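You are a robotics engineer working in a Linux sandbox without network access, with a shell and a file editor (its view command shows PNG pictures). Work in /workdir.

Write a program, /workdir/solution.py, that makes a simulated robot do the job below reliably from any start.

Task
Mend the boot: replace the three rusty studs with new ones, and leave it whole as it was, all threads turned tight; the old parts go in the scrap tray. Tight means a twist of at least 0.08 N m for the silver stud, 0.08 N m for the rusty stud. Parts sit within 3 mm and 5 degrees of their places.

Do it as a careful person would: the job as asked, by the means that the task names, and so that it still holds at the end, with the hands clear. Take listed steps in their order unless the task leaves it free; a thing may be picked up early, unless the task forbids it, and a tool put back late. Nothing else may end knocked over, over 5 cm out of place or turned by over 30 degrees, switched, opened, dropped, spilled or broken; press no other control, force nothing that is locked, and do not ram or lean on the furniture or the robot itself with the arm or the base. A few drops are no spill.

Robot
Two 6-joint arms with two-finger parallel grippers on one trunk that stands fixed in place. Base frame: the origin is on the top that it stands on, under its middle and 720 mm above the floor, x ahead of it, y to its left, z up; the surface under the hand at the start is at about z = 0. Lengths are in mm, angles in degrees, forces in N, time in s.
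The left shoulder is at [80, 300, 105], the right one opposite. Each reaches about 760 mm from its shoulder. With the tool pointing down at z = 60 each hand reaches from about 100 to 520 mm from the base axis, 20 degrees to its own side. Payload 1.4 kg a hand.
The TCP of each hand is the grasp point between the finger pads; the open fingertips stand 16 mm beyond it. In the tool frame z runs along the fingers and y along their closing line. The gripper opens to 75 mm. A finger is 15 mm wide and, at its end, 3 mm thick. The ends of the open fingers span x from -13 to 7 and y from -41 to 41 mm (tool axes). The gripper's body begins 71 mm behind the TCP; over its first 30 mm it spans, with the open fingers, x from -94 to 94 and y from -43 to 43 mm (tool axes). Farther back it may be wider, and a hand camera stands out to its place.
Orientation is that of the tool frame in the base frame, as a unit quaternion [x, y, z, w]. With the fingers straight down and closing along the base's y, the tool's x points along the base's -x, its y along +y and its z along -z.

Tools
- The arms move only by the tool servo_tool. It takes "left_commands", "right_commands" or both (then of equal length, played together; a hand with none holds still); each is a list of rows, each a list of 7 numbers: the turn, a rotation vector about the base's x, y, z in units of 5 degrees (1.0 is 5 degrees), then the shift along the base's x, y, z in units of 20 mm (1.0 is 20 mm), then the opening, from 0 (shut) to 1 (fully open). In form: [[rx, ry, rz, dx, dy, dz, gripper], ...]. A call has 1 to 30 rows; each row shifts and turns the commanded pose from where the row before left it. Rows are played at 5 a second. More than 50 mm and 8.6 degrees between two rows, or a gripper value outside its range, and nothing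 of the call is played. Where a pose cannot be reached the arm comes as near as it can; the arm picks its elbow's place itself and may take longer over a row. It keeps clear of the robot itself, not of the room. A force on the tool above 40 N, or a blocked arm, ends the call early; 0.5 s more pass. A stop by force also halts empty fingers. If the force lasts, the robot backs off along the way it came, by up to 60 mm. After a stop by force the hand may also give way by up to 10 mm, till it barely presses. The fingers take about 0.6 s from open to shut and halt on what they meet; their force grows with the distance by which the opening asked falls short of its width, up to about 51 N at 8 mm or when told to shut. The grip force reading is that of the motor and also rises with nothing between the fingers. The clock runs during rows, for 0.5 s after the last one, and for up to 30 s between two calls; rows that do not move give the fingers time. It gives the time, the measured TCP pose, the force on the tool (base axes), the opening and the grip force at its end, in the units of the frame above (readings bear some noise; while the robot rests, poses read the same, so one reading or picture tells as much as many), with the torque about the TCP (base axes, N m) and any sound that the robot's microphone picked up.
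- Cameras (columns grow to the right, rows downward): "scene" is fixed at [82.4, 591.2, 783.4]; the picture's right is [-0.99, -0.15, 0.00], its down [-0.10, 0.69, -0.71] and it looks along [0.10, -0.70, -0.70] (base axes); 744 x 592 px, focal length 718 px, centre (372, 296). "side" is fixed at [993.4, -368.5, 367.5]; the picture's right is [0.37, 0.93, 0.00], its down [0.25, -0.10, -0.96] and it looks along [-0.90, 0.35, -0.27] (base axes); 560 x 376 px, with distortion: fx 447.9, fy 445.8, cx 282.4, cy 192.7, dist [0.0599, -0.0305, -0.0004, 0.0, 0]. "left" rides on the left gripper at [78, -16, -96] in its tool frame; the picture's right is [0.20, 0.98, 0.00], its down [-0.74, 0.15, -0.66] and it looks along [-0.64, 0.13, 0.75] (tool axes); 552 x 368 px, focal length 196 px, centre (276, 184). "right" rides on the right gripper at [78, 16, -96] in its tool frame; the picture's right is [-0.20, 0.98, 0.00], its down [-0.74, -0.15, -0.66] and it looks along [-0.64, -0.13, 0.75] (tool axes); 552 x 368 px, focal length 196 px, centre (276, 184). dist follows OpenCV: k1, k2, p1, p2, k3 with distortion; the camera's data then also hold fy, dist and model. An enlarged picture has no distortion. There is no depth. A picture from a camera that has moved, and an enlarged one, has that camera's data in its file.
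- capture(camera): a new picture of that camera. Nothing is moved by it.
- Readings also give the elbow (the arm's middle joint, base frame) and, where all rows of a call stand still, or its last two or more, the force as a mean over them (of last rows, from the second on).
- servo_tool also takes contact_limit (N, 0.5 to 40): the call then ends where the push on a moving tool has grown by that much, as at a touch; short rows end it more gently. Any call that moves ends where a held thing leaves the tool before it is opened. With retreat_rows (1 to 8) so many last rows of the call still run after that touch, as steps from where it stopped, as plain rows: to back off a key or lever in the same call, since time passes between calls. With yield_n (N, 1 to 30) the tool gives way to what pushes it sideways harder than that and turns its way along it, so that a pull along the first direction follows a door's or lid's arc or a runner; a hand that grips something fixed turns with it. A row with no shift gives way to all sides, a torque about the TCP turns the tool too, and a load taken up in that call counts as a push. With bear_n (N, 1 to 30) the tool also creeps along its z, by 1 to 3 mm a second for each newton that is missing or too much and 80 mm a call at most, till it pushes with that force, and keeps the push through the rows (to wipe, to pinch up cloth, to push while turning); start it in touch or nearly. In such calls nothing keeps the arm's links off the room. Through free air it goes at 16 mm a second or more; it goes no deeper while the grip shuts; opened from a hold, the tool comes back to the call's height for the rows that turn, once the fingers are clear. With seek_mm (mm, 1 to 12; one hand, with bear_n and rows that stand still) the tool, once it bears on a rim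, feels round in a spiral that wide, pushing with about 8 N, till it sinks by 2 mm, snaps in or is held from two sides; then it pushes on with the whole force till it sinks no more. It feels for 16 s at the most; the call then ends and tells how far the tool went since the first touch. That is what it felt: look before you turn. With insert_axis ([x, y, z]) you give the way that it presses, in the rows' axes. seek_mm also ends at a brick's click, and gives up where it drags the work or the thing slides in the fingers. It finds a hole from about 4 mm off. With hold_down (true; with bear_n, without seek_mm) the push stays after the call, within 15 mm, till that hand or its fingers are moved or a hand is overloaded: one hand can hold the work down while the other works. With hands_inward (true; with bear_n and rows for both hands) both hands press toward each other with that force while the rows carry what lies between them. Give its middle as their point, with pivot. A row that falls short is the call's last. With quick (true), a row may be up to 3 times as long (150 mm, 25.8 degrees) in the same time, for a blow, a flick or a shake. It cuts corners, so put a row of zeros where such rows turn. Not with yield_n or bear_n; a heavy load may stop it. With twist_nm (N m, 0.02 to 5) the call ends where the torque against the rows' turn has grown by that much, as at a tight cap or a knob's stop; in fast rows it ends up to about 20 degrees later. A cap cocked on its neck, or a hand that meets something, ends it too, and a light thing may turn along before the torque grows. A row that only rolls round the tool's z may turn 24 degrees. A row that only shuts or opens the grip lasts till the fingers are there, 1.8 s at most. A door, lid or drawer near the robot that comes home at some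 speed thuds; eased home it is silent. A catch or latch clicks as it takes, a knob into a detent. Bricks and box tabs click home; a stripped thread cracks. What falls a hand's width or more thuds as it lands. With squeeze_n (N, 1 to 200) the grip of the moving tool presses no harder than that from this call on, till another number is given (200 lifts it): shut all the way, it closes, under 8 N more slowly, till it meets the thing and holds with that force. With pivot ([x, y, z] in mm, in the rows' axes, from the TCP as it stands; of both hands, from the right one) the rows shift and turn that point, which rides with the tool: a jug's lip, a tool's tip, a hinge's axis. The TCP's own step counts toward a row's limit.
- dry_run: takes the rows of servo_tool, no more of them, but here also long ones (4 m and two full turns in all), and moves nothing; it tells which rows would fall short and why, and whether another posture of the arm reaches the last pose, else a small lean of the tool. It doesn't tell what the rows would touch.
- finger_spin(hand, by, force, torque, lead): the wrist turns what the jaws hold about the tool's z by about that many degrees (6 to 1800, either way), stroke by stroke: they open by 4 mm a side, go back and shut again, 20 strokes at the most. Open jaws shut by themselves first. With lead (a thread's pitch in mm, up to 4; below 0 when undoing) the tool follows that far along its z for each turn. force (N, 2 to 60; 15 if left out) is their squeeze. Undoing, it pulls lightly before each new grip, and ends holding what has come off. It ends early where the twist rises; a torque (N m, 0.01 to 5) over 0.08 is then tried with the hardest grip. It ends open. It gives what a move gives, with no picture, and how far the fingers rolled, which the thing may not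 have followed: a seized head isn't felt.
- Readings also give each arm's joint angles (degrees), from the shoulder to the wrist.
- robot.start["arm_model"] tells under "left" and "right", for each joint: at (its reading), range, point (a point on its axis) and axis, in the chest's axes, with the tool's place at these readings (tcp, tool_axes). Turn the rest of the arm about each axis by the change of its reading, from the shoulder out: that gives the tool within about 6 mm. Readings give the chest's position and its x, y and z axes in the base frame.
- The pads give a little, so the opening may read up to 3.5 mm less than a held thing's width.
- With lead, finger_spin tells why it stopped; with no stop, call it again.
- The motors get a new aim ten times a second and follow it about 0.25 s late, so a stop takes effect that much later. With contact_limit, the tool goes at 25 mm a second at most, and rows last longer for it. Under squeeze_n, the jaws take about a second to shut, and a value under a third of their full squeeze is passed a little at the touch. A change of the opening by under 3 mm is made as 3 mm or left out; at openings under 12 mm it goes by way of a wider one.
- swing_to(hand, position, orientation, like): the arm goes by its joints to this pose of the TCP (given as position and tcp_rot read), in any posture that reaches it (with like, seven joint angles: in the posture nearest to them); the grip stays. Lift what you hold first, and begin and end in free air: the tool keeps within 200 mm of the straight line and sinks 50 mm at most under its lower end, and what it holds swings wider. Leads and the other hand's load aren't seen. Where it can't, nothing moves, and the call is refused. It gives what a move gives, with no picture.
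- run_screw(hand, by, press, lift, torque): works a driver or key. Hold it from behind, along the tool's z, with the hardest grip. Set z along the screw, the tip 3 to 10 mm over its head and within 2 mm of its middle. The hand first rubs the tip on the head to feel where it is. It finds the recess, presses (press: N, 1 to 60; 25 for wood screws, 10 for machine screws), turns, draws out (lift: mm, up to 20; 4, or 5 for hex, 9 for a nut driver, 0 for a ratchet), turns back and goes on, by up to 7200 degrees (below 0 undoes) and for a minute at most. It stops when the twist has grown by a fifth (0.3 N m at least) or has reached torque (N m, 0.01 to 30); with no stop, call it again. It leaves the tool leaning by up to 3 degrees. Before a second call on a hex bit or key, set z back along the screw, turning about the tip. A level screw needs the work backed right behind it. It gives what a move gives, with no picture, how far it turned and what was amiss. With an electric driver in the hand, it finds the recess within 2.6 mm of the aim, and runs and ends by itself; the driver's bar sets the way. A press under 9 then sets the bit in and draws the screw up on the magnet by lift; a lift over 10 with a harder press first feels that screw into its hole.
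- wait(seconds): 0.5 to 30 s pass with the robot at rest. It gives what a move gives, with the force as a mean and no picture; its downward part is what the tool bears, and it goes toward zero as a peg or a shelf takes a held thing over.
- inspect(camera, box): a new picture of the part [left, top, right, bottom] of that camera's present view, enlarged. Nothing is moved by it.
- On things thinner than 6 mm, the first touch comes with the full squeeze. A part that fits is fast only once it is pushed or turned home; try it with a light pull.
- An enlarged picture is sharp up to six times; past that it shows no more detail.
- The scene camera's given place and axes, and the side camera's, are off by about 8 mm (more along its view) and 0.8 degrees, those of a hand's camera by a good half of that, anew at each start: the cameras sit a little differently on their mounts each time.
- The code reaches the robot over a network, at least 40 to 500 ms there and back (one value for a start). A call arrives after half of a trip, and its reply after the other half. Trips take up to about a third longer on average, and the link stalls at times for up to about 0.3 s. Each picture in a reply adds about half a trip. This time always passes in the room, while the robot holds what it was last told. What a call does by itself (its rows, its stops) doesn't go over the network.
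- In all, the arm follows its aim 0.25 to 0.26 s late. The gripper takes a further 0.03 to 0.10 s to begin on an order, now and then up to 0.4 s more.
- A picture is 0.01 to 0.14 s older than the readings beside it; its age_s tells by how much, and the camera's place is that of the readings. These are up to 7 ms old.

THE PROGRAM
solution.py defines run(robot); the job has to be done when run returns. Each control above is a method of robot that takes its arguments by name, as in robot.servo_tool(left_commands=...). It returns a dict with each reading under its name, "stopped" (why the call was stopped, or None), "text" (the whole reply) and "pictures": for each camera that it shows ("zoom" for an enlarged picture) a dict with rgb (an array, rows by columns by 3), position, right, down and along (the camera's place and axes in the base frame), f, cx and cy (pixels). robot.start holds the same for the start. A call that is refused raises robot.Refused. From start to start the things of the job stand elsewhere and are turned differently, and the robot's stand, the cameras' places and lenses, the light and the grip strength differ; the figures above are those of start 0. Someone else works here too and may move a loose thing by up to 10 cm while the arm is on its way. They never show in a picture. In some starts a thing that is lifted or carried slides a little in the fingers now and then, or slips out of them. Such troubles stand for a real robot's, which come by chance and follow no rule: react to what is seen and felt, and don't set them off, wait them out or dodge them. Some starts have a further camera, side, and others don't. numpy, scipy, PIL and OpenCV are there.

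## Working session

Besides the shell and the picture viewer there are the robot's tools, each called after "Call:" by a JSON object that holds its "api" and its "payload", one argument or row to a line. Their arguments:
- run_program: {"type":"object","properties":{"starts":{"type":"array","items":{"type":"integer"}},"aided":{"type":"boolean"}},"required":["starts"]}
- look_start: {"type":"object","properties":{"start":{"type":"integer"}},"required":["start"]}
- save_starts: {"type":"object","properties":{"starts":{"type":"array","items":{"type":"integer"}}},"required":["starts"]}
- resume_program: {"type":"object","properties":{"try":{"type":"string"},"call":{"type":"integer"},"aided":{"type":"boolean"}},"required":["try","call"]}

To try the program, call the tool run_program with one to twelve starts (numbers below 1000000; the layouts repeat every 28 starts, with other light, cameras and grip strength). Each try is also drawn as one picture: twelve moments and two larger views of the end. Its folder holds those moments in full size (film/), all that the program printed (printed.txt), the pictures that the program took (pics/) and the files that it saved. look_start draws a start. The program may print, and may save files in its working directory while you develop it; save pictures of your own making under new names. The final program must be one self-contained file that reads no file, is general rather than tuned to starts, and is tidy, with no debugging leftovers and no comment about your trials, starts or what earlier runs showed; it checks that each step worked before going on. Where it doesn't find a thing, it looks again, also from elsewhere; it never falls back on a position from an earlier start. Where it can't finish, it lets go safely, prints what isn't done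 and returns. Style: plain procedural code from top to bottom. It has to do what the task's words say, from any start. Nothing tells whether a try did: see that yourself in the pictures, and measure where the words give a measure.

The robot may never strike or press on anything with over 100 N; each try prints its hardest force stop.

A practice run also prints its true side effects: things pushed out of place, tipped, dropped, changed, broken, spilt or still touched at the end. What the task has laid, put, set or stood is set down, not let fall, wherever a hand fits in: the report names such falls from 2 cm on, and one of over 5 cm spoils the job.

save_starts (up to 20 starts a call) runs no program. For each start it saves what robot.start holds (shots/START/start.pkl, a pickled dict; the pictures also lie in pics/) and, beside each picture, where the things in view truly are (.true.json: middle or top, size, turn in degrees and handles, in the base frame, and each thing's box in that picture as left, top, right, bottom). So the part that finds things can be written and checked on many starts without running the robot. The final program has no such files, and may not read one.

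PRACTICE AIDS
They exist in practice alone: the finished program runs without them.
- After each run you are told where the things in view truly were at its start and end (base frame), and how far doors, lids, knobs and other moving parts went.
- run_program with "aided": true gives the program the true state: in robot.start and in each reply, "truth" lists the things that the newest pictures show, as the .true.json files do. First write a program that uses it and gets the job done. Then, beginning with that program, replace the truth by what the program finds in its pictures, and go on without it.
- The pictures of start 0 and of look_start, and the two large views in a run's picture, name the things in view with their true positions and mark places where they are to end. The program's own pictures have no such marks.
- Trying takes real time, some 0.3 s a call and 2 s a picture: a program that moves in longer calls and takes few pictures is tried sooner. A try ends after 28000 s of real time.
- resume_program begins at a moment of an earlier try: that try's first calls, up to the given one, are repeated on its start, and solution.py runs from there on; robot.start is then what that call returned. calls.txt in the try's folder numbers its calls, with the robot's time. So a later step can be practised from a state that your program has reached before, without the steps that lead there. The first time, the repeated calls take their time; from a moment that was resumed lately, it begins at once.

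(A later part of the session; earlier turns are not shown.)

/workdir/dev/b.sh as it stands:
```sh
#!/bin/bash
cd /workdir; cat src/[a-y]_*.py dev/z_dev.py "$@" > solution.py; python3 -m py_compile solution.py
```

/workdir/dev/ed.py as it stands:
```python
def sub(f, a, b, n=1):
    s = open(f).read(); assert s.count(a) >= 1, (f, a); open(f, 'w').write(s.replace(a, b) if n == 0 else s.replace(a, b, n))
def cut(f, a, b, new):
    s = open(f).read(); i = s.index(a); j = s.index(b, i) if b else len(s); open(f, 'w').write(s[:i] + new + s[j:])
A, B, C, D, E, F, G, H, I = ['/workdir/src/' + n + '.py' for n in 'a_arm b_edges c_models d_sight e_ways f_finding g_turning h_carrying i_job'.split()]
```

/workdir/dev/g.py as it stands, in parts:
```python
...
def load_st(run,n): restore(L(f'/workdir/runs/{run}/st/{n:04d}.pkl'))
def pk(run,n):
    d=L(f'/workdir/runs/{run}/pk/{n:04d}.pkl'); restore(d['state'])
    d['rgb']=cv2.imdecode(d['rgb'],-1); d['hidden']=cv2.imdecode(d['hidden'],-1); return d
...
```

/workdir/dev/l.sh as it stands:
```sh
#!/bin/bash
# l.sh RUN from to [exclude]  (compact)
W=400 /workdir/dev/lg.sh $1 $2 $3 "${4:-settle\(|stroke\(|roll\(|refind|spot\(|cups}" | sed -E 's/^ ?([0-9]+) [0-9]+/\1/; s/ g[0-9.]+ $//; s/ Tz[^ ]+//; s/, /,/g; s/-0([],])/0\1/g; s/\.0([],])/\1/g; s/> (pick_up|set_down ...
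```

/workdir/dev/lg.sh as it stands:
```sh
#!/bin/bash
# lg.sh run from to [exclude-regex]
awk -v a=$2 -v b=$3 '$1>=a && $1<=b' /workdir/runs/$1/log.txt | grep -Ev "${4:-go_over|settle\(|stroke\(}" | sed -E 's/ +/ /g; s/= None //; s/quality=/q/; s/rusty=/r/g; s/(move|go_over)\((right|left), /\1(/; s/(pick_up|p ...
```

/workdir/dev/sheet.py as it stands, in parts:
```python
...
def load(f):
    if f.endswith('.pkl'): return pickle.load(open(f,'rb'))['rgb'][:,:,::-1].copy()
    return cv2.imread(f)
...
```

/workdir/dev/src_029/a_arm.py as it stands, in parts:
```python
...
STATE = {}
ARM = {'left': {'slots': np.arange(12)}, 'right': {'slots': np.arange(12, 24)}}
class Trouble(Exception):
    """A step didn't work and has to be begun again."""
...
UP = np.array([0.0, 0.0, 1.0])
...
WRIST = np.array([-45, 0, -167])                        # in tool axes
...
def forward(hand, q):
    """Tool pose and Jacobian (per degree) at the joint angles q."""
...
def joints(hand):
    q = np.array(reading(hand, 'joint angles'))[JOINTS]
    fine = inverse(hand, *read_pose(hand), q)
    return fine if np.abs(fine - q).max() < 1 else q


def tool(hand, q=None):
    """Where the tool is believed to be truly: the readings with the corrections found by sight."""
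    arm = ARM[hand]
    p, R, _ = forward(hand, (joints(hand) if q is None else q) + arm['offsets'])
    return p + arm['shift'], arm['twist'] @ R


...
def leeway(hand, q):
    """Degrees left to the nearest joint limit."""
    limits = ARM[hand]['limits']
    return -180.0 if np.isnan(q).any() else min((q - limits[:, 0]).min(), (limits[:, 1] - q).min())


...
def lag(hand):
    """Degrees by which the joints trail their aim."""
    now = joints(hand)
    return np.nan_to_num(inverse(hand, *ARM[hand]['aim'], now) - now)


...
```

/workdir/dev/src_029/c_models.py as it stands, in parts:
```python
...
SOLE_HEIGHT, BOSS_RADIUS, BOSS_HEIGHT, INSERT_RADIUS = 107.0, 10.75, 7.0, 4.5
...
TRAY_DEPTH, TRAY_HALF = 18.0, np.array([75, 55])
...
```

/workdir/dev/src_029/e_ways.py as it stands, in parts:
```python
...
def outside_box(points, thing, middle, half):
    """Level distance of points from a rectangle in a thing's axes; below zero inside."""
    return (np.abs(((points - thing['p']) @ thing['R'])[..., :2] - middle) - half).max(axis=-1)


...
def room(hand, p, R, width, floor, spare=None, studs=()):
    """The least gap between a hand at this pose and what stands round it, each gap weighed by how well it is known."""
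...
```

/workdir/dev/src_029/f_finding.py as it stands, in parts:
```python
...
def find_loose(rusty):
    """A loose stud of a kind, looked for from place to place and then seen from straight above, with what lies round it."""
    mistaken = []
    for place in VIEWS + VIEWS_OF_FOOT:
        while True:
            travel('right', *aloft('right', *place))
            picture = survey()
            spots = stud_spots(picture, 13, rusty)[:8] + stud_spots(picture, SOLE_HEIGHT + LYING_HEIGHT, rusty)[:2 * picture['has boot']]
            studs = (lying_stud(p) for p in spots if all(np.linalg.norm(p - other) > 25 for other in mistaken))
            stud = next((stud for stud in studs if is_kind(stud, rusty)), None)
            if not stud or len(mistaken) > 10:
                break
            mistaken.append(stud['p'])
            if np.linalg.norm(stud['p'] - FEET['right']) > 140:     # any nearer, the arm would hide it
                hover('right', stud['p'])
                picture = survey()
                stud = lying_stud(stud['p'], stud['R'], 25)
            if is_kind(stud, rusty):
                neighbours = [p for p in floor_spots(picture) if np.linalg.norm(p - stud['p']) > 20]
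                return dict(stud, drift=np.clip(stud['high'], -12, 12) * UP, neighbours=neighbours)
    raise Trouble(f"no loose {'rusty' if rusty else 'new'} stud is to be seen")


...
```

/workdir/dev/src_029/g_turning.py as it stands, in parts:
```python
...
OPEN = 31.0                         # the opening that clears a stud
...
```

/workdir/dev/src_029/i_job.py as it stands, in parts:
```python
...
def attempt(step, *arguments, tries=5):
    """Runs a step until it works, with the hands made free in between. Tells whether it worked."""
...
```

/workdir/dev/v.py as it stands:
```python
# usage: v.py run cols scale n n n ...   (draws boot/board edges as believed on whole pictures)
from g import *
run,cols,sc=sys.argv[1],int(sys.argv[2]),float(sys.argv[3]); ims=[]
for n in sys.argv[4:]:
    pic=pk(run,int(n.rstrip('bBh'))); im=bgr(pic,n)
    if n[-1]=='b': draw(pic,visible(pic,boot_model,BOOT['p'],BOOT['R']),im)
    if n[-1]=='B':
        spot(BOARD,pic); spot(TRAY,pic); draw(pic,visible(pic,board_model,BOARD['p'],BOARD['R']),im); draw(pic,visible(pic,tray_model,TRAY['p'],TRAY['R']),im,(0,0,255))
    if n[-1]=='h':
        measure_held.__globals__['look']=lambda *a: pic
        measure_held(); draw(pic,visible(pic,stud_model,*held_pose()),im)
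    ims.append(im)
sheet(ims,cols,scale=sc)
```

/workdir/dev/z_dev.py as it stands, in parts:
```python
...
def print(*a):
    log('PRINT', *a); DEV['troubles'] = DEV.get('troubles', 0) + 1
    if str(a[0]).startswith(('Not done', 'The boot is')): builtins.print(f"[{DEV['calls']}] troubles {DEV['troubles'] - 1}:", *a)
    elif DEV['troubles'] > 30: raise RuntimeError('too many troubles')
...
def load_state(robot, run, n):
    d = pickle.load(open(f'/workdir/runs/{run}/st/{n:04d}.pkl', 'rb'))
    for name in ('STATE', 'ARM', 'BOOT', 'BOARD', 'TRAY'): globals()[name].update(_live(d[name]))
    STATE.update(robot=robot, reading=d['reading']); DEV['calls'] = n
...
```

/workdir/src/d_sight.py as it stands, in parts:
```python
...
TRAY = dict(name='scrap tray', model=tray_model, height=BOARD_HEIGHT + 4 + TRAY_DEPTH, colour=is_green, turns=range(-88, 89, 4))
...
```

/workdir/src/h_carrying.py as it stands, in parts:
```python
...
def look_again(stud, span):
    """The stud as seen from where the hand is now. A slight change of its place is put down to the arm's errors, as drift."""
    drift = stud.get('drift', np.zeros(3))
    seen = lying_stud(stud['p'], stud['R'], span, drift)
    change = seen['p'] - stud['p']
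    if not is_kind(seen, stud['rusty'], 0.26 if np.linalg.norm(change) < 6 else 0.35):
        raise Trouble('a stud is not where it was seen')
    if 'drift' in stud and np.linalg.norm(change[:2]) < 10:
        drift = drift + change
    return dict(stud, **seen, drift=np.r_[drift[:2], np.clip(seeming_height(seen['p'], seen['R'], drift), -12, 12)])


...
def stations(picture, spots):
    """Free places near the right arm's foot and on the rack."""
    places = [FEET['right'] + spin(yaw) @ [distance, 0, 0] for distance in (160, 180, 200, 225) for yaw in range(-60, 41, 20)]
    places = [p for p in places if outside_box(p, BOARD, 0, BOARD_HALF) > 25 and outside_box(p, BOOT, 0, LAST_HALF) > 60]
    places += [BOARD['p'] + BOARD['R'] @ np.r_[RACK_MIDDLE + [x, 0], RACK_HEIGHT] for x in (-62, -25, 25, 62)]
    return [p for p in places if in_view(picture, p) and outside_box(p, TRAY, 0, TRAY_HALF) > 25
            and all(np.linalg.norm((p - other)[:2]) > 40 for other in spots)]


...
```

View /workdir/pics/v.png

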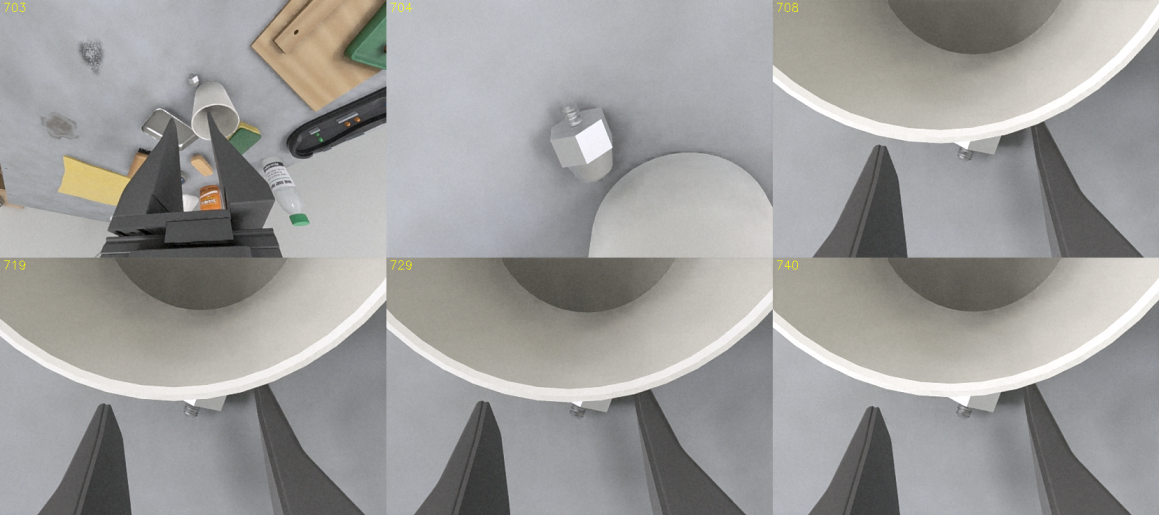

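```bash
cd /workdir; W=175 dev/l.sh 030_start263 652 740 "spot\(board|cups|refind" | grep -v "q0\.[012]" | head -62; W=175 dev/l.sh 030_start270 866 880 "spot\(|cups"
```

```text
652 move([316,-331.6,49.4],<y-269 z[0,0,-1]>) -> r [315.7,-331.2,48.6] <y-269 z[0,0,-1]> F[-0.3,-0.2,-1.8] w23.8
653 measure_held() = pic ([-0.4,1.6,9.4],<y-255 z[0.25,-0.97,0.03]>) world ([314.1,-330.8,39.2],<y-13 z[0.97,-0.23,-0.02]>) 
653 plan_standing(4) 
653 > lay_down()
654 STOP stopped in row 5 (right hand): the held thing left the tool; the commanded pose is now the measured one
654 PRINT put_in: stopped in row 5 (right hand): the held thing left the tool; the commanded pose is now the measured one
655 > put_in(4)
655 > find_loose()
656 go_over([200,-300,181],<y0 z[0,0,-1]>) -> r [200.7,-300.5,182.3] <y0 z[0.25,0.01,-0.97]> F[-0.1,-0.2,0.4] w31.1
657 spot(scrap tray,pic) = True [441.7,-166.7,30] 
658 lying_stud = {p=[211,-377.7,10.5] R=<y-229 z[-0.66,0.75,-0.01]> q0.64 high=1.95 rFalse} 
659 go_over([193.2,-368.6,181],<y-27 z[0,0,-1]>) -> r [191.6,-367.8,180.9] <y-28 z[0.18,-0.09,-0.98]> F[0,1.5,-1.7] w31.1
660 spot(scrap tray,pic) = True [449.2,-160.9,30] 
661 lying_stud = {p=[214.4,-375.8,10.5] R=<y-229 z[-0.65,0.76,0.01]> q0.62 high=1.99 rFalse} 
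661 < find_loose = {p=[214.4,-375.8,10.5] R=<y-229 z[-0.65,0.76,0.01]> q0.62 high=1.99 rFalse drift=[0,0,2]} 
661 > pick_up
661 plan_grip = ([213.2,-374.5,21.5],<y-139 z[0,0,-1]>,39) 
663 go_over([213.2,-374.5,61.5],<y-139 z[0,0,-1]>) -> r [209.9,-371.8,61.2] <y-139 z[0,0,-1]> F[0.2,-0.9,2.2] w38.9
664 lying_stud = {p=[214.9,-376.8,12.3] R=<y-229 z[-0.66,0.75,0.02]> q0.57 high=3.68 rFalse} 
664 plan_grip = ([213.7,-375.5,23.2],<y-139 z[0,0,-1]>,39) 
665 move([213.7,-375.5,43.2],<y-139 z[0,0,-1]>) -> r [213.1,-375.3,41.7] <y-139 z[-0.01,0.01,-1]> F[-0.2,0.9,0.1] w38.9
666 lying_stud = {p=[214.1,-377.8,11.4] R=<y-230 z[-0.64,0.77,0.04]> q0.61 high=2.70 rFalse} 
666 plan_grip = ([213,-376.5,22.2],<y-140 z[0,0,-1]>,39) 
668 move([213,-376.5,36.2],<y-140 z[0,0,-1]>) -> r [212.9,-377.9,37.1] <y-140 z[0,0,-1]> F[2.3,-1.8,0.8] w38.9
669 settle(right,[213,-376.5,23.2],<y-140 z[0,0,-1]>,[0,0,13],1.30,3) -> r [213,-376.7,36.3] <y-140 z[0,0,-1]> F[-0.6,-0.4,1.2] w38.9
670 move([213,-376.5,22.2],<y-140 z[0,0,-1]>) -> r [213.2,-376.2,21.6] <y-140 z[-0.01,0,-1]> F[-0.2,-0.8,0.9] w38.9
671 shut(right,25) = 23.80 -> r [212.6,-376.7,21] <y-140 z[-0.01,0,-1]> F[-0.2,0.6,1.3] w23.8
672 move([212.6,-376.7,45],<y-140 z[0,0,-1]>) -> r [214.3,-377.6,46.2] <y-140 z[0.01,-0.01,-1]> F[0.7,0.7,-1.4] w23.8
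673 measure_held() = pic ([-0.6,1.5,10.1],<y-270 z[0.01,-1,-0.07]>) world ([214.9,-379.3,36.1],<y-231 z[-0.63,0.77,0.05]>) 
673 plan_standing(4) 
673 > lay_down()
674 go_over([197.9,-324.3,181],<y-10 z[0,0,-1]>) -> r [199.2,-325.1,179.4] <y-10 z[0.22,-0.03,-0.97]> F[0,-0.9,-0.9] w23.8
675 spot(scrap tray,pic) = True [444.4,-163.1,30] 
676 measure_held() = pic ([-0.5,1.5,11.9],<y-269 z[0.02,-1,-0.05]>) world ([202.6,-324,167.9],<y-101 z[-0.21,-0.98,0.03]>) 
676 plan_laying(list24,([118,-543.3,13],[113.5,-513.3,13],[260.5,-613.8,13],[413.5,-504.3,13],[350.5,-555.3,13],[337,-537.3,13],[257.5,-543.3,13],[406,-51.3,13])) = ([330.8,-1
677 go_over([330.8,-174.4,73.6],<y-3 z[0,0,-1]>) -> r [331.1,-173.8,73.7] <y-3 z[-0.01,-0.01,-1]> F[0.3,-1,1.3] w23.8
677 > set_down
678 move([330.8,-174.4,46.6],<y-3 z[0,0,-1]>) -> r [329,-174.5,44.5] <y-3 z[-0.01,0,-1]> F[-0.3,-0.8,1.5] w23.8
679 move([330.8,-174.4,41.6],<y-3 z[0,0,-1]>) -> r [330.2,-175.5,40.8] <y-4 z[0,0,-1]> F[1.1,0.7,1] w23.8
680 move([330.8,-174.4,38.1],<y-3 z[0,0,-1]>) -> r [330.2,-174.1,39.4] <y-3 z[0,0,-1]> F[1,-0.3,5.7] w23.8
681 move([330.8,-174.4,34.6],<y-3 z[0,0,-1]>) -> r [330.8,-175.3,39.2] <y-4 z[0,0,-1]> F[-0.4,0.5,7] w23.8
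682 move([330.8,-175.3,38.2],<y-3 z[0,0,-1]>) -> r [330.4,-174.5,39.4] <y-3 z[0,0,-1]> F[1.7,-0.1,2.8] w23.8
684 move([329.4,-174.9,64.1],<y-3 z[0,0,-1]>) -> r [329.4,-174.8,62.1] <y-3 z[-0.01,0,-1]> F[0.6,-0.8,-2.1] w34.8
684 < set_down = ([330.9,-173,27.5],<y-95 z[-0.08,-1,0.05]>) 
685 lying_stud = {p=[329.8,-172.4,28.4] R=<y-93 z[-0.05,-1,-0.01]> q0.55 high=1.89 rFalse} 
685 < lay_down = {p=[329.8,-172.4,28.4] R=<y-93 z[-0.05,-1,-0.01]> rFalse laid=True q0.55 high=1.89 drift=[0,0,1.9]} 
685 > pick_up
685 plan_grip = ([329.3,-180.9,37.7],<y-93 z[0.03,0.61,-0.79]>,31.00) 
687 go_over([329.3,-180.9,77.7],<y-93 z[0.03,0.61,-0.79]>) -> r [328.4,-180.8,76.9] <y-93 z[0.03,0.61,-0.79]> F[0,0.2,1.8] w30.8
688 lying_stud = {p=[333.6,-171,29.8] R=<y-93 z[-0.06,-1,0]> q0.57 high=3.31 rFalse} 
688 plan_grip = ([333.1,-179.5,39],<y-93 z[0.04,0.61,-0.79]>,31.00) 
689 move([333.1,-179.5,59],<y-93 z[0.04,0.61,-0.79]>) -> r [332.2,-180,59.3] <y-93 z[0.04,0.61,-0.79]> F[-0.5,-0.4,1.9] w30.8
690 lying_stud = {p=[332.9,-170.5,29.3] R=<y-93 z[-0.06,-1,-0.02]> q0.55 high=2.78 rFalse} 
690 plan_grip = ([332.4,-179,38.6],<y-93 z[0.03,0.61,-0.79]>,31.00) 
692 move([332.4,-179,52.6],<y-93 z[0.03,0.61,-0.79]>) -> r [330.9,-178.8,51.8] <y-93 z[0.03,0.61,-0.79]> F[-2,-1.3,0.8] w30.8
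693 settle(right,[332.9,-171,42.3],<y-93 z[0.03,0.61,-0.79]>,[0,0,13],1.30,3) -> r [333,-179.7,53] <y-93 z[0.04,0.61,-0.79]> F[-0.9,0.8,1] w30.8
694 move([332.4,-179,38.6],<y-93 z[0.03,0.61,-0.79]>) -> r [334.7,-176,48.4] <y-93 z[0.05,0.64,-0.77]> F[-0.5,-0.4,5.1] w30.5
695 move([332.4,-179,36.6],<y-93 z[0.03,0.61,-0.79]>) -> r [335.2,-176.1,47.6] <y-93 z[0.05,0.64,-0.76]> F[-0.6,-1.8,6.5] w30.5
695 PRINT put_in: the fingers did not get round a stud
695 > put_in(4)
695 > find_loose()
696 go_over([200,-300,181],<y0 z[0,0,-1]>) -> r [199.3,-300.2,181.7] <y0 z[0.24,0.01,-0.97]> F[0.8,0,1] w30.8
866 refind q0.62 d [-0.1,0.3,0.4] [0,0.4,-0.1]
867 move([107.4,-46.6,141.5],<y-248 z[-0.31,0.72,-0.62]>) -> r [108.5,-45.2,141] <y-248 z[-0.31,0.72,-0.62]> F[-1.8,-1.9,-1.2] w16.3
868 measure_held() = pic ([-0.4,0,13.5],<y-18 z[-0.82,0.03,-0.58]>) world ([104.1,-35.2,132.9],<y-220 z[-0.03,0.05,1]>) 
869 refind q0.60 d [0.8,0.2,0.2] [0,0.3,-0.1]
870 move([107.3,-45.4,137],<y-248 z[-0.33,0.75,-0.58]>) -> r [107.8,-46.3,140] <y-248 z[-0.33,0.75,-0.58]> F[0.4,1.2,1.3] w16.3
871 measure_held() = pic ([-0.4,0,13.6],<y-18 z[-0.82,0.04,-0.58]>) world ([103.3,-35.9,132.6],<y-220 z[-0.01,0,1]>) 
872 refind q0.61 d [0.1,-0.1,0.2] [0.1,0.3,-0.1]
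875 STOP stopped in row 1 (right hand): the force on the tool passed its limit at 40 N (the readings are from after the stop); the commanded pose is now the me
875 PRINT put_in: stopped in row 1 (right hand): the force on the tool passed its limit at 40 N (the readings are from after the stop); the commanded pose is now the measured 
875 > put_in(4)
875 plan_standing(4) = <y64 z[0.34,0.74,-0.58]> 
875 > stand_in_hole(4)
876 go_over([99.6,-54.8,181],<y81 z[0,0,-1]>) -> r [99.5,-52.2,179] <y81 z[0.01,0.05,-1]> F[1,-1.3,-1.6] w16.3
877 refind q0.75 d [-0.6,-2,0.1] [-0.4,0.3,-0.1]
878 measure_held() = pic ([-0.9,0.1,13.9],<y-21 z[-0.78,0,-0.63]>) world ([100.1,-49.4,164.7],<y-257 z[0.11,0.74,0.67]>) 
878 plan_standing(4) = <y72 z[0.24,0.74,-0.63]> 
879 go_over([99.3,-46.1,160.5],<y72 z[0.24,0.74,-0.63]>) -> r [97.7,-48.4,161.6] <y72 z[0.24,0.75,-0.62]> F[0.4,1.8,2.4] w16.3
880 measure_held() = pic ([-0.5,-0.1,13.5],<y-19 z[-0.8,0,-0.6]>) world ([101.1,-38,153.6],<y-259 z[0.02,0.02,1]>) 
```

```bash
cd /workdir; W=120 dev/l.sh 030_start263 696 860 "spot\(board|cups|refind|lying|settle|measure" | grep "plan_grip\|PRINT\|shut\|tray\|plan_laying" | cut -c1-110 | awk 'NR%1==0' | uniq | head -40;  W=175 dev/l.sh 030_start270 835 866 "spot\(|cups" | tail -26; cd dev; python v.py 030_start263 3 0.7 675B 690 ; cp ../pics/v.png ../pics/v1.png; python v.py 030_start270 3 0.7 869b 871 872b; python - <<'EOF'
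import cv2,numpy as np
a,b=cv2.imread('../pics/v1.png'),cv2.imread('../pics/v.png')
w=max(a.shape[1],b.shape[1]); f=lambda x:np.pad(x,((0,0),(0,w-x.shape[1]),(0,0)))
cv2.imwrite('../pics/v.png',np.vstack([f(a),f(b)]))
EOF
```

```text
697 spot(scrap tray,pic) = True [440.8,-162,30] 
707 spot(scrap tray,pic) = False [440.8,-162,30] 
717 spot(scrap tray,pic) = True [438.3,-168.4,30] 
724 spot(scrap tray,pic) = True [436.6,-169.2,30] 
725 plan_grip = ([335.5,-172.2,36.2],<y87 z[0,0,-1]>,31) 
728 plan_grip = ([333.5,-174.8,35.8],<y86 z[0,0,-1]>,31) 
730 plan_grip = ([333.4,-175,35.7],<y85 z[0,0,-1]>,31) 
734 PRINT put_in: the fingers did not get round a stud
736 spot(scrap tray,pic) = True [446.6,-161.3,30] 
746 spot(scrap tray,pic) = False [446.6,-161.3,30] 
756 spot(scrap tray,pic) = True [438.4,-167.8,30] 
763 spot(scrap tray,pic) = True [436.6,-170.3,30] 
764 plan_grip = ([332.2,-172.5,39.3],<y-92 z[0.21,-0.01,-0.98]>,31) 
767 plan_grip = ([331.6,-171.9,36.1],<y-93 z[0.21,-0.01,-0.98]>,31) 
769 plan_grip = ([330.6,-171.6,35.9],<y-93 z[0.21,-0.01,-0.98]>,31) 
774 shut(right,25) = 16.20 -> r [332.3,-171.7,34.8] <y-93 z[0.22,-0.01,-0.98]> F[0.3,-0.6,2] w16.2
778 spot(scrap tray,pic) = True [452,-158.9,30] 
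779 plan_laying(list22,([122.9,-536.4,13],[262.4,-608.4,13],[118.4,-509.4,13],[263.9,-537.9,13],[415.4,-509.4,
788 plan_grip = ([336.5,-211.3,26.4],<y76 z[0.05,0.2,-0.98]>,31) 
791 plan_grip = ([337.9,-212.7,26.5],<y75 z[0.05,0.2,-0.98]>,31) 
793 plan_grip = ([337.8,-213.1,26.4],<y75 z[0.05,0.2,-0.98]>,31) 
800 PRINT put_in: the fingers did not get round a stud
802 spot(scrap tray,pic) = True [450.5,-161.8,30] 
809 spot(scrap tray,pic) = True [437.5,-168,30] 
810 plan_grip = ([334.3,-206.9,29.6],<y-12 z[0.41,-0.09,-0.91]>,39) 
813 plan_grip = ([335,-209.3,24.4],<y-11 z[0.42,-0.08,-0.91]>,39) 
815 plan_grip = ([334,-209.5,25.1],<y-13 z[0.41,-0.1,-0.91]>,39) 
819 shut(right,25) = 24.00 -> r [333.6,-210.2,25] <y-14 z[0.41,-0.1,-0.91]> F[-0.1,0.5,2.8] w24.0
823 spot(scrap tray,pic) = True [453.5,-158,30] 
824 plan_laying(list22,([120.3,-535.2,13],[117.3,-511.2,13],[261.3,-607.2,13],[355.8,-550.2,13],[411.3,-506.7,
834 plan_grip = ([335.5,-217.8,25.5],<y-106 z[0.16,0.57,-0.8]>,31.00) 
837 plan_grip = ([341.4,-216.1,27.1],<y-105 z[0.16,0.57,-0.8]>,31.00) 
839 plan_grip = ([339.5,-214.2,27.3],<y-104 z[0.14,0.58,-0.8]>,31.00) 
846 PRINT put_in: the fingers did not get round a stud
849 spot(scrap tray,pic) = True [436.4,-163.9,30] 
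854 spot(scrap tray,pic) = True [449.9,-157.1,30] 
855 plan_grip = ([340.4,-210.9,29.4],<y-15 z[0.05,0.2,-0.98]>,39) 
858 plan_grip = ([338.8,-211.2,27.9],<y-16 z[0.06,0.2,-0.98]>,39) 
860 plan_grip = ([338.3,-211.9,27.7],<y-16 z[0.06,0.2,-0.98]>,39) 
843 shut(right,25) = 18.50 -> r [244.5,-321.2,35.3] <y-246 z[0.25,-0.57,-0.79]> F[-0.7,0.1,1.9] w18.5
844 move([244.5,-321.2,59.3],<y-246 z[0.25,-0.56,-0.79]>) -> r [247.2,-319.4,60.5] <y-246 z[0.26,-0.56,-0.79]> F[-0.2,-0.2,-1.7] w18.5
845 measure_held() = pic ([1.5,0.1,12],<y-1 z[-0.78,0.02,-0.63]>) world ([250.7,-327.2,51.9],<y-244 z[-0.43,0.9,0.01]>) 
845 plan_standing(4) = <y-248 z[-0.3,0.72,-0.63]> 
845 > stand_in_hole(4)
846 go_over([99.6,-55.3,181],<y81 z[0,0,-1]>) -> r [100.2,-57.2,179.7] <y81 z[0,0.02,-1]> F[-0.1,-2.5,-2] w18.5
847 refind q0.77 d [-1.6,-1.3,1.9] [-0.5,0.4,0.1]
848 measure_held() = pic ([1.8,0.1,11.8],<y-0 z[-0.79,0.01,-0.62]>) world ([100.9,-58.2,165.5],<y81 z[0.11,0.76,0.64]>) 
848 plan_standing(4) = <y-248 z[-0.3,0.73,-0.62]> 
849 go_over([106.1,-43.3,161.2],<y-248 z[-0.3,0.73,-0.62]>) -> r [105.7,-43.9,163.4] <y-248 z[-0.3,0.73,-0.61]> F[1.4,1.3,1.7] w18.5
850 measure_held() = pic ([1.7,0,11.9],<y-1 z[-0.78,0.03,-0.62]>) world ([102.4,-36.2,154.8],<y-249 z[-0.01,-0.01,1]>) 
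851 refind q0.64 d [1.2,2.6,0.5] [0.7,-0.5,-0.2]
852 move([106.3,-42.8,145.2],<y-248 z[-0.31,0.72,-0.62]>) -> r [105.3,-43.4,143.5] <y-248 z[-0.31,0.72,-0.62]> F[-0.4,0.4,1.6] w18.5
853 measure_held() = pic ([1.8,0,11.7],<y-1 z[-0.78,0.03,-0.62]>) world ([102,-36,134.7],<y-249 z[0,0,1]>) 
854 refind q0.61 d [-0.1,-0.2,-0.6] [-0.1,0.1,-0.1]
855 move([106.1,-42.5,138.2],<y-248 z[-0.31,0.72,-0.62]>) -> r [106.6,-42.3,137.6] <y-248 z[-0.31,0.71,-0.63]> F[0.2,-0.9,1.7] w18.5
856 measure_held() = pic ([1.8,0,11.7],<y-0 z[-0.8,0.03,-0.6]>) world ([103.3,-35.1,128.9],<y-249 z[0,0.03,1]>) 
857 refind q0.61 d [-0.4,-0.7,0.1] [0,0.3,0]
859 settle(right,[102.6,-35.2,116.5],<y-248 z[-0.31,0.72,-0.62]>,[10.2,-0.2,18.1],1.00,3) -> r [105.9,-42.1,135.6] <y-248 z[-0.32,0.72,-0.62]> F[-0.3,0,0.4] w18.5
860 move([105.9,-42.3,130.7],<y-248 z[-0.31,0.72,-0.62]>) -> r [105.8,-42.6,132.9] <y-248 z[-0.31,0.72,-0.62]> F[0.6,0.2,1.1] w18.5
861 move([104.4,-38.6,130.7],<y-248 z[-0.31,0.72,-0.62]>) -> r [104.6,-36.8,132.5] <y-248 z[-0.31,0.73,-0.61]> F[0.6,-1.9,2.3] w18.5
862 move([107.8,-47,130.7],<y-248 z[-0.31,0.72,-0.62]>) -> r [107.6,-46.9,132.6] <y-248 z[-0.31,0.73,-0.61]> F[-1.3,2.9,-0.4] w16.3
863 move([104.1,-37.7,130.7],<y-248 z[-0.31,0.72,-0.62]>) -> r [105.5,-45.7,132.3] <y-249 z[-0.3,0.71,-0.63]> F[1.6,-10.6,5.8] w16.3
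864 move([106.6,-46.3,131],<y-248 z[-0.31,0.72,-0.62]>) -> r [107.3,-46.4,132.8] <y-248 z[-0.31,0.72,-0.62]> F[-1.6,0.6,-1.2] w16.3
865 measure_held() = pic ([1.1,0,13.1],<y-13 z[-0.88,0.01,-0.48]>) world ([103.5,-37.6,123.8],<y-222 z[-0.04,0.17,0.99]>) 
866 refind q0.62 d [-0.1,0.3,0.4] [0,0.4,-0.1]
```

View /workdir/pics/v.png

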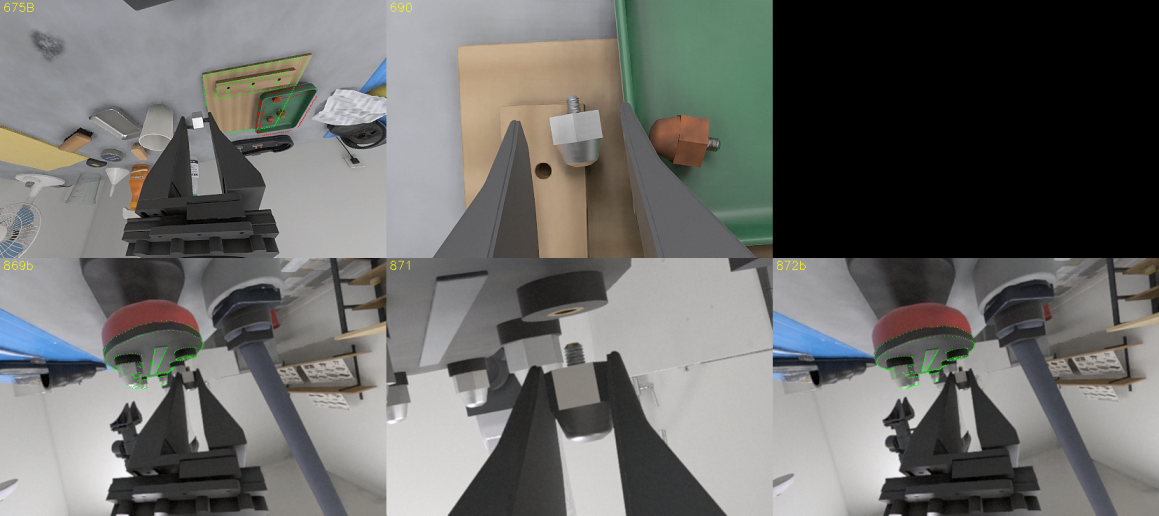

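```bash
cd /workdir; sed -n '868,878p' runs/030_start270/calls.txt | cut -c1-260; cd dev; cat > t82.py <<'EOF'
from g import *
for n in (866,869,872):
    pic=pk('030_start270',n); r=STATE['reading']; p,R=tool('right')
    print(n,np.round(joints('right'),1),'lag',np.round(lag('right'),2),'F',r['right_force'],r['right_wrist_torque'],'elbow',r['right_elbow'],'lee %.1f room %.1f'%(leeway('right',joints('right')),room('right',p,R,OPEN,SOLE_HEIGHT,4)))
    print('  wrist',np.round(p+R@WRIST),'cam',np.round(p+R@[85,16,-110]),'sv',np.round(np.linalg.svd(forward('right',joints('right'))[2]*np.r_[1,1,1,3,3,3][:,None])[1],2))
load_st('030_start270',875); r=STATE['reading']; print(r['text'][:900]); print(np.round(joints('right'),1),np.round(tool('right')[0],1)); print(ARM['right']['limits'].T)
EOF
python t82.py; sed -n 160,168p ../src/a_arm.py
```

```text
868 1253.2 s inspect
869 1253.5 s capture
870 1254.6 s servo_tool
871 1254.7 s inspect
872 1254.9 s capture
873 1255.8 s servo_tool
874 1256.6 s servo_tool
875 1257.7 s servo_tool
876 1260.1 s servo_tool
877 1260.2 s capture
878 1260.4 s inspect
866 [ 59.8 -31.1 135.2  37.6  50.1 -36.9] lag [ 0.01 -0.08  0.84 -1.22 -0.44  0.01] F [-1.6, 0.6, -1.2] [-0.06, -0.05, -0.09] elbow [1.1, -400.9, 331.0] lee 38.6 room 11.1
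  wrist [ 149. -140.  272.] cam [ 144. -181.  135.] sv [9.91 6.57 3.5  2.8  1.6  1.12]
869 [ 59.6 -30.6 133.   39.4  49.7 -37.4] lag [ 0.01  0.07 -0.63  0.62 -0.21  0.23] F [-1.8, -1.9, -1.2] [0.02, -0.07, -0.02] elbow [2.0, -399.1, 331.9] lee 40.8 room 11.4
  wrist [ 151. -139.  280.] cam [ 146. -180.  143.] sv [9.84 6.6  3.53 2.86 1.6  1.12]
872 [ 57.8 -32.2 135.5  36.9  46.6 -37.4] lag [ 0.21 -0.54  1.02 -1.66 -0.13  1.  ] F [0.4, 1.2, 1.3] [-0.05, -0.02, 0.0] elbow [-5.0, -402.7, 327.9] lee 38.3 room 11.4
  wrist [ 154. -147.  273.] cam [ 146. -181.  135.] sv [9.83 6.59 3.48 2.75 1.59 1.07]
time: 1257.7
left_position: [250.5, 434.5, 184.0]
left_tcp_rot: [-0.284, 0.959, -0.003, 0.027]
left_force: [0.0, 0.0, 0.0]
left_wrist_torque: [-0.01, 0.01, 0.02]
left_grip_width: 31.1
left_finger_force: 0.1
left_joint angles: [-35.7, -0.1, 0.0, 90.7, 86.5, 88.7, -2.7]
left_elbow: [76.1, 311.0, 369.1]
right_position: [106.9, -46.0, 137.2]
right_tcp_rot: [0.729, -0.499, -0.398, -0.247]
right_force: [-1.2, 0.1, -0.1]
right_wrist_torque: [-0.03, 0.0, 0.02]
right_grip_width: 16.3
right_finger_force: 25.6
right_joint angles: [58.1, -32.3, 0.0, 137.1, 35.5, 46.8, -36.9]
right_elbow: [-4.1, -403.0, 327.9]
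right joints allow a turn about the tool's z of: [170.0, -80.0]
chest position: [-0.3, -0.1, 105.0]
chest axes: [[1.0, 0.0, 0.0], [0.0, 1.0, 0.0], [0.0, 0.0, 1.0]]
stops so far: 1, the hardest at 40 N
stopped in row 1 (right hand): the force on the tool passed its limit at 40 N (the readings ar
[ 58.  -32.2 137.   35.5  46.8 -36.9] [106.4 -46.6 133.2]
[[-146.8  -86.8    3.2  -86.8    3.2 -116.8]
 [ 171.8  116.8  173.8   86.8  176.8  116.8]]


def leeway(hand, q):
    """Degrees left to the nearest joint limit."""
    limits = ARM[hand]['limits']
    return -180.0 if np.isnan(q).any() else min((q - limits[:, 0]).min(), (limits[:, 1] - q).min())


def bearing(hand, p):
```

```bash
cd /workdir; sed -n 14,36p dev/z_dev.py | cut -c1-200; sed -n 100,125p dev/z_dev.py | cut -c1-200; ls dev/e*.py | tr '\n' ' '; ls runs/030_start257/st | tail -22 | tr '\n' ' '
```

```text
def _plain(x):
    if isinstance(x, dict): return {k: _plain(v) for k, v in x.items() if k not in ('robot', 'reading') and not (isinstance(k, tuple) and k[0] == 'gradient')}
    if callable(x): return ('FUNC', x.__name__)
    return x
def _live(x):
    if isinstance(x, dict): return {k: _live(v) for k, v in x.items()}
    if isinstance(x, tuple) and len(x) == 2 and isinstance(x[0], str) and x[0] == 'FUNC': return globals()[x[1]]
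    return x
def snapshot():
    return dict(_plain(dict(STATE=STATE, ARM=ARM, BOOT=BOOT, BOARD=BOARD, TRAY=TRAY)), reading={k: v for k, v in STATE['reading'].items() if k not in ('pictures', 'arm_model')})
def save_state():
    os.makedirs('st', exist_ok=True); pickle.dump(snapshot(), open(f"st/{DEV['calls']:04d}.pkl", 'wb'))
def load_state(robot, run, n):
    d = pickle.load(open(f'/workdir/runs/{run}/st/{n:04d}.pkl', 'rb'))
    for name in ('STATE', 'ARM', 'BOOT', 'BOARD', 'TRAY'): globals()[name].update(_live(d[name]))
    STATE.update(robot=robot, reading=d['reading']); DEV['calls'] = n
def brief(x):
    if isinstance(x, dict):
        if 'rgb' in x: return 'pic'
        if 'name' in x: return x['name']
        if 'greatest' in x and DEV.get('plan') is x: return 'plan'
        if 'greatest' in x: DEV['plan'] = x
        return '{' + ' '.join(f'{k}={brief(v)}' for k, v in x.items() if k not in ('neighbours',)) + '}'
_refind = refind
def refind(picture):
    r = _refind(picture)
    if r[3] is not None: log('refind q%.2f' % r[2], 'd', brief(r[0] - BOOT['p']), brief(rotvec(r[1] @ BOOT['R'].T)))
    return r
_spot_cup = spot_cups
def spot_cups(picture):
    n = brief(STATE['cups']); _spot_cup(picture)
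    if n != brief(STATE['cups']): log('cups', brief(STATE['cups']))
_run = run
def run(robot):
    try: main(robot)
    except Exception:
        log(traceback.format_exc()); builtins.print(DEV['calls'], traceback.format_exc()[-200:])
    save_state(); log('END real', round(time.time() - DEV['t0']), 'cpu', round(time.process_time()))
main = _run
dev/e1.py dev/e10.py dev/e11.py dev/e12.py dev/e13.py dev/e14.py dev/e15.py dev/e16.py dev/e17.py dev/e18.py dev/e19.py dev/e2.py dev/e3.py dev/e4.py dev/e5.py dev/e6.py dev/e7.py dev/e8.py dev/e9.py dev/ed.py 0571.pkl 0662.pkl 0672.pkl 0683.pkl 0695.pkl 0698.pkl 0704.pkl 0708.pkl 0716.pkl 0719.pkl 0726.pkl 0729.pkl 0737.pkl 0740.pkl 0749.pkl 0752.pkl 0759.pkl 0762.pkl 0770.pkl 0773.pkl 0775.pkl 0776.pkl 
```

```bash
cd /workdir; cp -r src dev/src_030; cat > dev/p7.py <<'EOF'
from ed import *
sub(H, '''        raise Trouble('a stud is not where it was seen')
''', '''        if stud.get('stays'):       # it was missed from close by before and yet lay there, so something stands in the way
            return stud
        raise Trouble('a stud is not where it was seen')
''')
sub(F, '''                return dict(stud, drift=np.clip(stud['high'], -12, 12) * UP, neighbours=neighbours)
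''', '''                stays = any(np.linalg.norm((p - stud['p'])[:2]) < 20 for p, _ in STATE['failed'])
                return dict(stud, drift=np.clip(stud['high'], -12, 12) * UP, neighbours=neighbours, stays=stays)
''')
sub(H, "outside_box(p, TRAY, 0, TRAY_HALF) > 25", "outside_box(p, TRAY, 0, TRAY_HALF) > 45")
EOF
cd dev; python p7.py; cat > e20.py <<'EOF'
def main(robot):
    class Proxy:
        start = pickle.load(open('/workdir/shots/257/start.pkl', 'rb'))
        def __getattr__(self, n): return getattr(robot, n)
    load_state(Proxy(), '030_start257', 708)
    builtins.print(attempt(put_in, 4, tries=7))
    attempt(clear_hands)
EOF
cd ..; dev/b.sh dev/e20.py; cd dev; timeout 500 python t32.py 0 2 2>&1 | tail -12 | cut -c1-200
```

```text
Traceback (most recent call last):
  File "/workdir/dev/t32.py", line 18, in <module>
    ok=[plan_standing(k) is not None for k in (0,3,4)]
        ~~~~~~~~~~~~~^^^
  File "/workdir/src/h_carrying.py", line 191, in plan_standing
    options = [(abs(wrap(heading(R[:, 1]) - 90 - bearing('right', p))) / 45 + blocked_view(k, p, R) / 3, p, R, OPEN) for p, R in poses]
                                                                              ~~~~~~~~~~~~^^^^^^^^^
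  File "/workdir/src/h_carrying.py", line 177, in blocked_view
    ray = np.linspace(p + R @ ARM['right']['camera']['eye'], seat(k, 6), 30)
                              ~~~~~~~~~~~~^^^^^^^^^^
KeyError: 'camera'
```

Call:
{"api": "save_starts", "payload": {
  "starts": [257]
}}

```text
shots/257: start.pkl, pics/000_scene.true.json, pics/000_right.true.json, pics/000_left.true.json, pics/000_side.true.json
```

Call:
{"api": "resume_program", "payload": {
  "try": "030_start257",
  "call": 708,
  "aided": true
}}

```text
start 257: the program ran to its end; ended at 1340 s after 141 calls; force stops 0; side effects: none; picture: runs/032_start257/film.png
truly, at the start (base frame, mm): football boot middle [149.0, 56.0, 57.0], turned -75.0 degrees; silver stud middle [346.0, -349.0, 17.0], turned 37.0 degrees; silver stud middle [143.0, 157.0, 120.0], turned -75.0 degrees; silver stud middle [126.0, 24.0, 120.0], turned -75.0 degrees; silver stud middle [204.0, -345.0, 9.0], turned 59.0 degrees; silver stud middle [229.0, -139.0, 9.0], turned 2.0 degrees; silver stud middle [195.0, -16.0, 120.0], turned -75.0 degrees; rusty stud middle [102.0, 145.0, 120.0], turned -75.0 degrees; rusty stud middle [184.0, 40.0, 120.0], turned -75.0 degrees; rusty stud middle [145.0, -30.0, 120.0], turned -75.0 degrees; scrap tray top [431.0, -185.0, 12.0], turned 117.0 degrees; black right sandal middle [416.0, 360.0, 40.0], turned 136.0 degrees; stud board middle [398.0, -254.0, 9.0], turned -86.0 degrees; pale blue toothbrush middle [415.0, 191.0, 7.0], turned 95.0 degrees; scrap tray middle [431.0, -185.0, 19.0], turned 117.0 degrees; cream brush cup middle [310.0, -470.0, 48.0], turned -90.0 degrees
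truly, at the end (base frame, mm): football boot middle [149.0, 56.0, 57.0], turned -75.0 degrees; silver stud middle [145.0, -30.0, 120.0], turned -127.0 degrees; silver stud middle [144.0, 157.0, 120.0], turned -75.0 degrees; silver stud middle [126.0, 24.0, 120.0], turned -75.0 degrees; silver stud middle [184.0, 40.0, 120.0], turned -145.0 degrees; silver stud middle [102.0, 145.0, 120.0], turned 178.0 degrees; silver stud middle [195.0, -16.0, 120.0], turned -75.0 degrees; rusty stud middle [432.0, -203.0, 21.0], turned -85.0 degrees; rusty stud middle [425.0, -149.0, 21.0], turned -57.0 degrees; rusty stud middle [461.0, -222.0, 21.0], turned 111.0 degrees; scrap tray top [431.0, -185.0, 12.0], turned 117.0 degrees; cream brush cup middle [310.0, -470.0, 48.0], turned -90.0 degrees; stud board middle [398.0, -254.0, 9.0], turned -86.0 degrees; black right sandal middle [416.0, 360.0, 40.0], turned 136.0 degrees; scrap tray middle [431.0, -185.0, 19.0], turned 117.0 degrees; sponge middle [450.0, -510.0, 16.0]
truly, parts that move: steel pump dish slides from 0 (shut) to 6 (open) mm: -0 at the start, -0 to -0 on the way, -0 at the end
True
```

```bash
cd /workdir/dev; cat t32.py | head -40 | cut -c1-190; grep -h "plan_laying(list" ../runs/0{29,30}_start*/log.txt | sed 's/.*plan_laying(list\([0-9]*\).*/\1/' | sort -n | uniq -c | tr '\n' ';'
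```

```text
from g import *
G=plan_grip.__globals__
for s in range(int(sys.argv[1]),28,int(sys.argv[2])):
    T=setup(s); t0=time.time(); out=[]
    if s in (25,26): BOARD.update(p=np.array([345,-478 if s==25 else -430,8.]),R=spin(-90)); TRAY.update(p=BOARD['p']+[40,0,22],R=spin(-90))
    STATE['cups']=[np.r_[t['centre'][:2],95.] for t in T if 'cup' in t['name']]
    loose=[t for t in T if t['name']=='silver stud' and t['centre'][2]<60]
    STATE['seats']=['empty','silver','silver','empty','empty','silver']
    G['in_view']=lambda *a: True
    for t in loose:
        R=spin(t['yaw'])@rot([0,t['tilt'],0]); nb=[np.array(u['centre'],float) for u in loose if u is not t]
        p=np.array(t['centre'],float)-1.8*R[:,2]; p[2]=ground(p)+extent(R[:,2],-UP)
        st=dict(p=p,R=R,rusty=False,drift=np.zeros(3),neighbours=nb); o=f"t{t['tilt']:.0f}"
        try:
            for i in range(4):
                p,Rg,w=plan_grip(st); lean=np.degrees(np.arccos(np.clip(-Rg[2,2],-1,1))); STATE['held']=(centred((st['p']-p)@Rg,Rg.T@st['R']),Rg.T@st['R'])
                o+=f" L{lean:.0f}a{heading(STATE['held'][1][:,2]):.0f}"
                ok=[plan_standing(k) is not None for k in (0,3,4)]
                if any(ok): o+=' '+''.join('Y' if v else '-' for v in ok); break
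                p2,R2=plan_laying(stations(None,nb),nb); h=STATE['held']; Rs=R2@h[1]; Rs=turn_onto(Rs[:,2],Rs[:,2]*[1,1,0])@Rs; p=p2+R2@h[0]; p[2]=ground(p)+8.5
                st=dict(p=p,R=Rs,rusty=False,drift=np.zeros(3),neighbours=nb,laid=True); o+=f" >{np.round(p).astype(int).tolist()}".replace(', ',',')
        except Trouble as e: o+=str(e)
        out.append(o)
    print(s,' | '.join(out),round(time.time()-t0),flush=True)
      4 9;      7 10;     11 11;     13 12;     14 13;      6 14;      1 15;      3 16;      2 17;      2 18;      1 19;      2 20;      6 21;      5 22;      4 23;      2 24;      1 25;      1 26;
```

```bash
cd /workdir/dev; sed -i "s/^    G\['in_view'\]=lambda \*a: True/    G['in_view']=lambda *a: True; ARM['right']['camera']=dict(eye=np.array([78,16,-96.])); out.append('n%d'%len(stations(None,[])))/" t32.py; (timeout 550 python t32.py 0 2 > /tmp/a.txt 2>&1 & timeout 550 python t32.py 1 2 > /tmp/b.txt 2>&1; wait); cat /tmp/a.txt /tmp/b.txt | sort -n | sed 's/ L[0-9]*a-\?[0-9]*//g; s/\bt[0-9]*//g' | cut -c1-150
```

```text
0 n13 |  >[263,-367,26] YYY |  >[263,-280,26] YYY |  >[263,-367,26] YYY 3
1 n12 |  >[257,-310,26] YYY |  >[257,-310,26] YYY |  >[257,-310,26] YYY 3
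2 n12 |  >[265,-329,26] YYY |  >[263,-292,26] YYY |  >[263,-292,26] YYY 3
3 n25 |  >[320,-301,26] YYY |  >[320,-301,26] YYY |  >[320,-301,26] YYY 7
4 n12 |  >[263,-280,26] YYY |  >[263,-280,26] YYY |  >[232,-445,8] YYY 4
5 n25 |  >[322,-197,26] YYY |  >[322,-197,26] YYY |  >[260,-300,8] YYY 7
6 n26 |  >[307,-170,26] YYY |  >[307,-170,26] YYY |  >[213,-171,8] YYY 6
7 n16 |  >[276,-327,26] YYY |  >[276,-327,26] YYY |  >[276,-327,26] YYY 4
8 n14 |  >[263,-193,26] YYY |  >[263,-193,26] YYY |  >[263,-317,26] YYY 4
9 n23 |  >[229,-362,8] YYY |  >[298,-248,26] YYY |  >[298,-248,26] YYY 7
10 n13 |  >[218,-219,26] YYY |  >[214,-269,26] YYY |  >[218,-219,26] YYY 3
11 n20 |  >[289,-300,26] YYY |  >[289,-300,26] YYY |  >[160,-473,8] YYY 6
12 n21 |  >[325,-216,26] YYY |  >[248,-232,8] YYY |  YYY 4
13 n10 |  >[183,-403,8] YYY |  >[173,-495,8] YYY |  >[173,-495,8] YYY 3
14 n21 |  >[198,-416,8] YYY |  >[183,-403,8] YYY |  >[316,-194,26] YYY 6
15 n12 |  >[263,-280,26] YYY |  >[263,-280,26] YYY |  >[263,-280,26] YYY 3
16 n16 |  >[277,-334,26] YYY |  >[277,-334,26] YYY |  >[277,-334,26] YYY 4
17 n10 |  >[263,-330,26] YYY |  >[263,-330,26] YYY |  >[263,-330,26] YYY 2
18 n11 |  >[160,-473,8] YYY |  >[183,-403,8] >[160,-473,8] YYY |  >[198,-416,8] YYY 3
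19 n10 |  >[205,-387,26] YYY |  >[205,-387,26] YYY |  >[205,-387,26] YYY 2
20 n14 |  >[263,-280,26] YYY |  >[160,-473,8] YYY |  >[160,-473,8] YYY 3
21 n18 |  >[300,-213,26] YYY |  >[150,-456,8] YYY |  >[150,-456,8] YYY 4
22 n14 |  YYY |  >[238,-180,26] YYY |  >[238,-180,26] YYY 2
23 n14 |  >[259,-331,26] YYY |  >[261,-207,26] YYY |  >[259,-331,26] YYY 4
24 n11 |  >[263,-367,26] YYY |  >[263,-367,26] YYY |  >[263,-367,26] YYY 3
25 n15 |  >[273,-416,26] YYY |  >[273,-416,26] YYY |  >[273,-416,26] YYY 4
26 n15 |  >[273,-368,26] YYY |  >[273,-368,26] YYY |  >[273,-368,26] YYY 4
27 n15 |  >[267,-331,26] YYY |  >[267,-331,26] YYY |  >[267,-331,26] YYY 4
```

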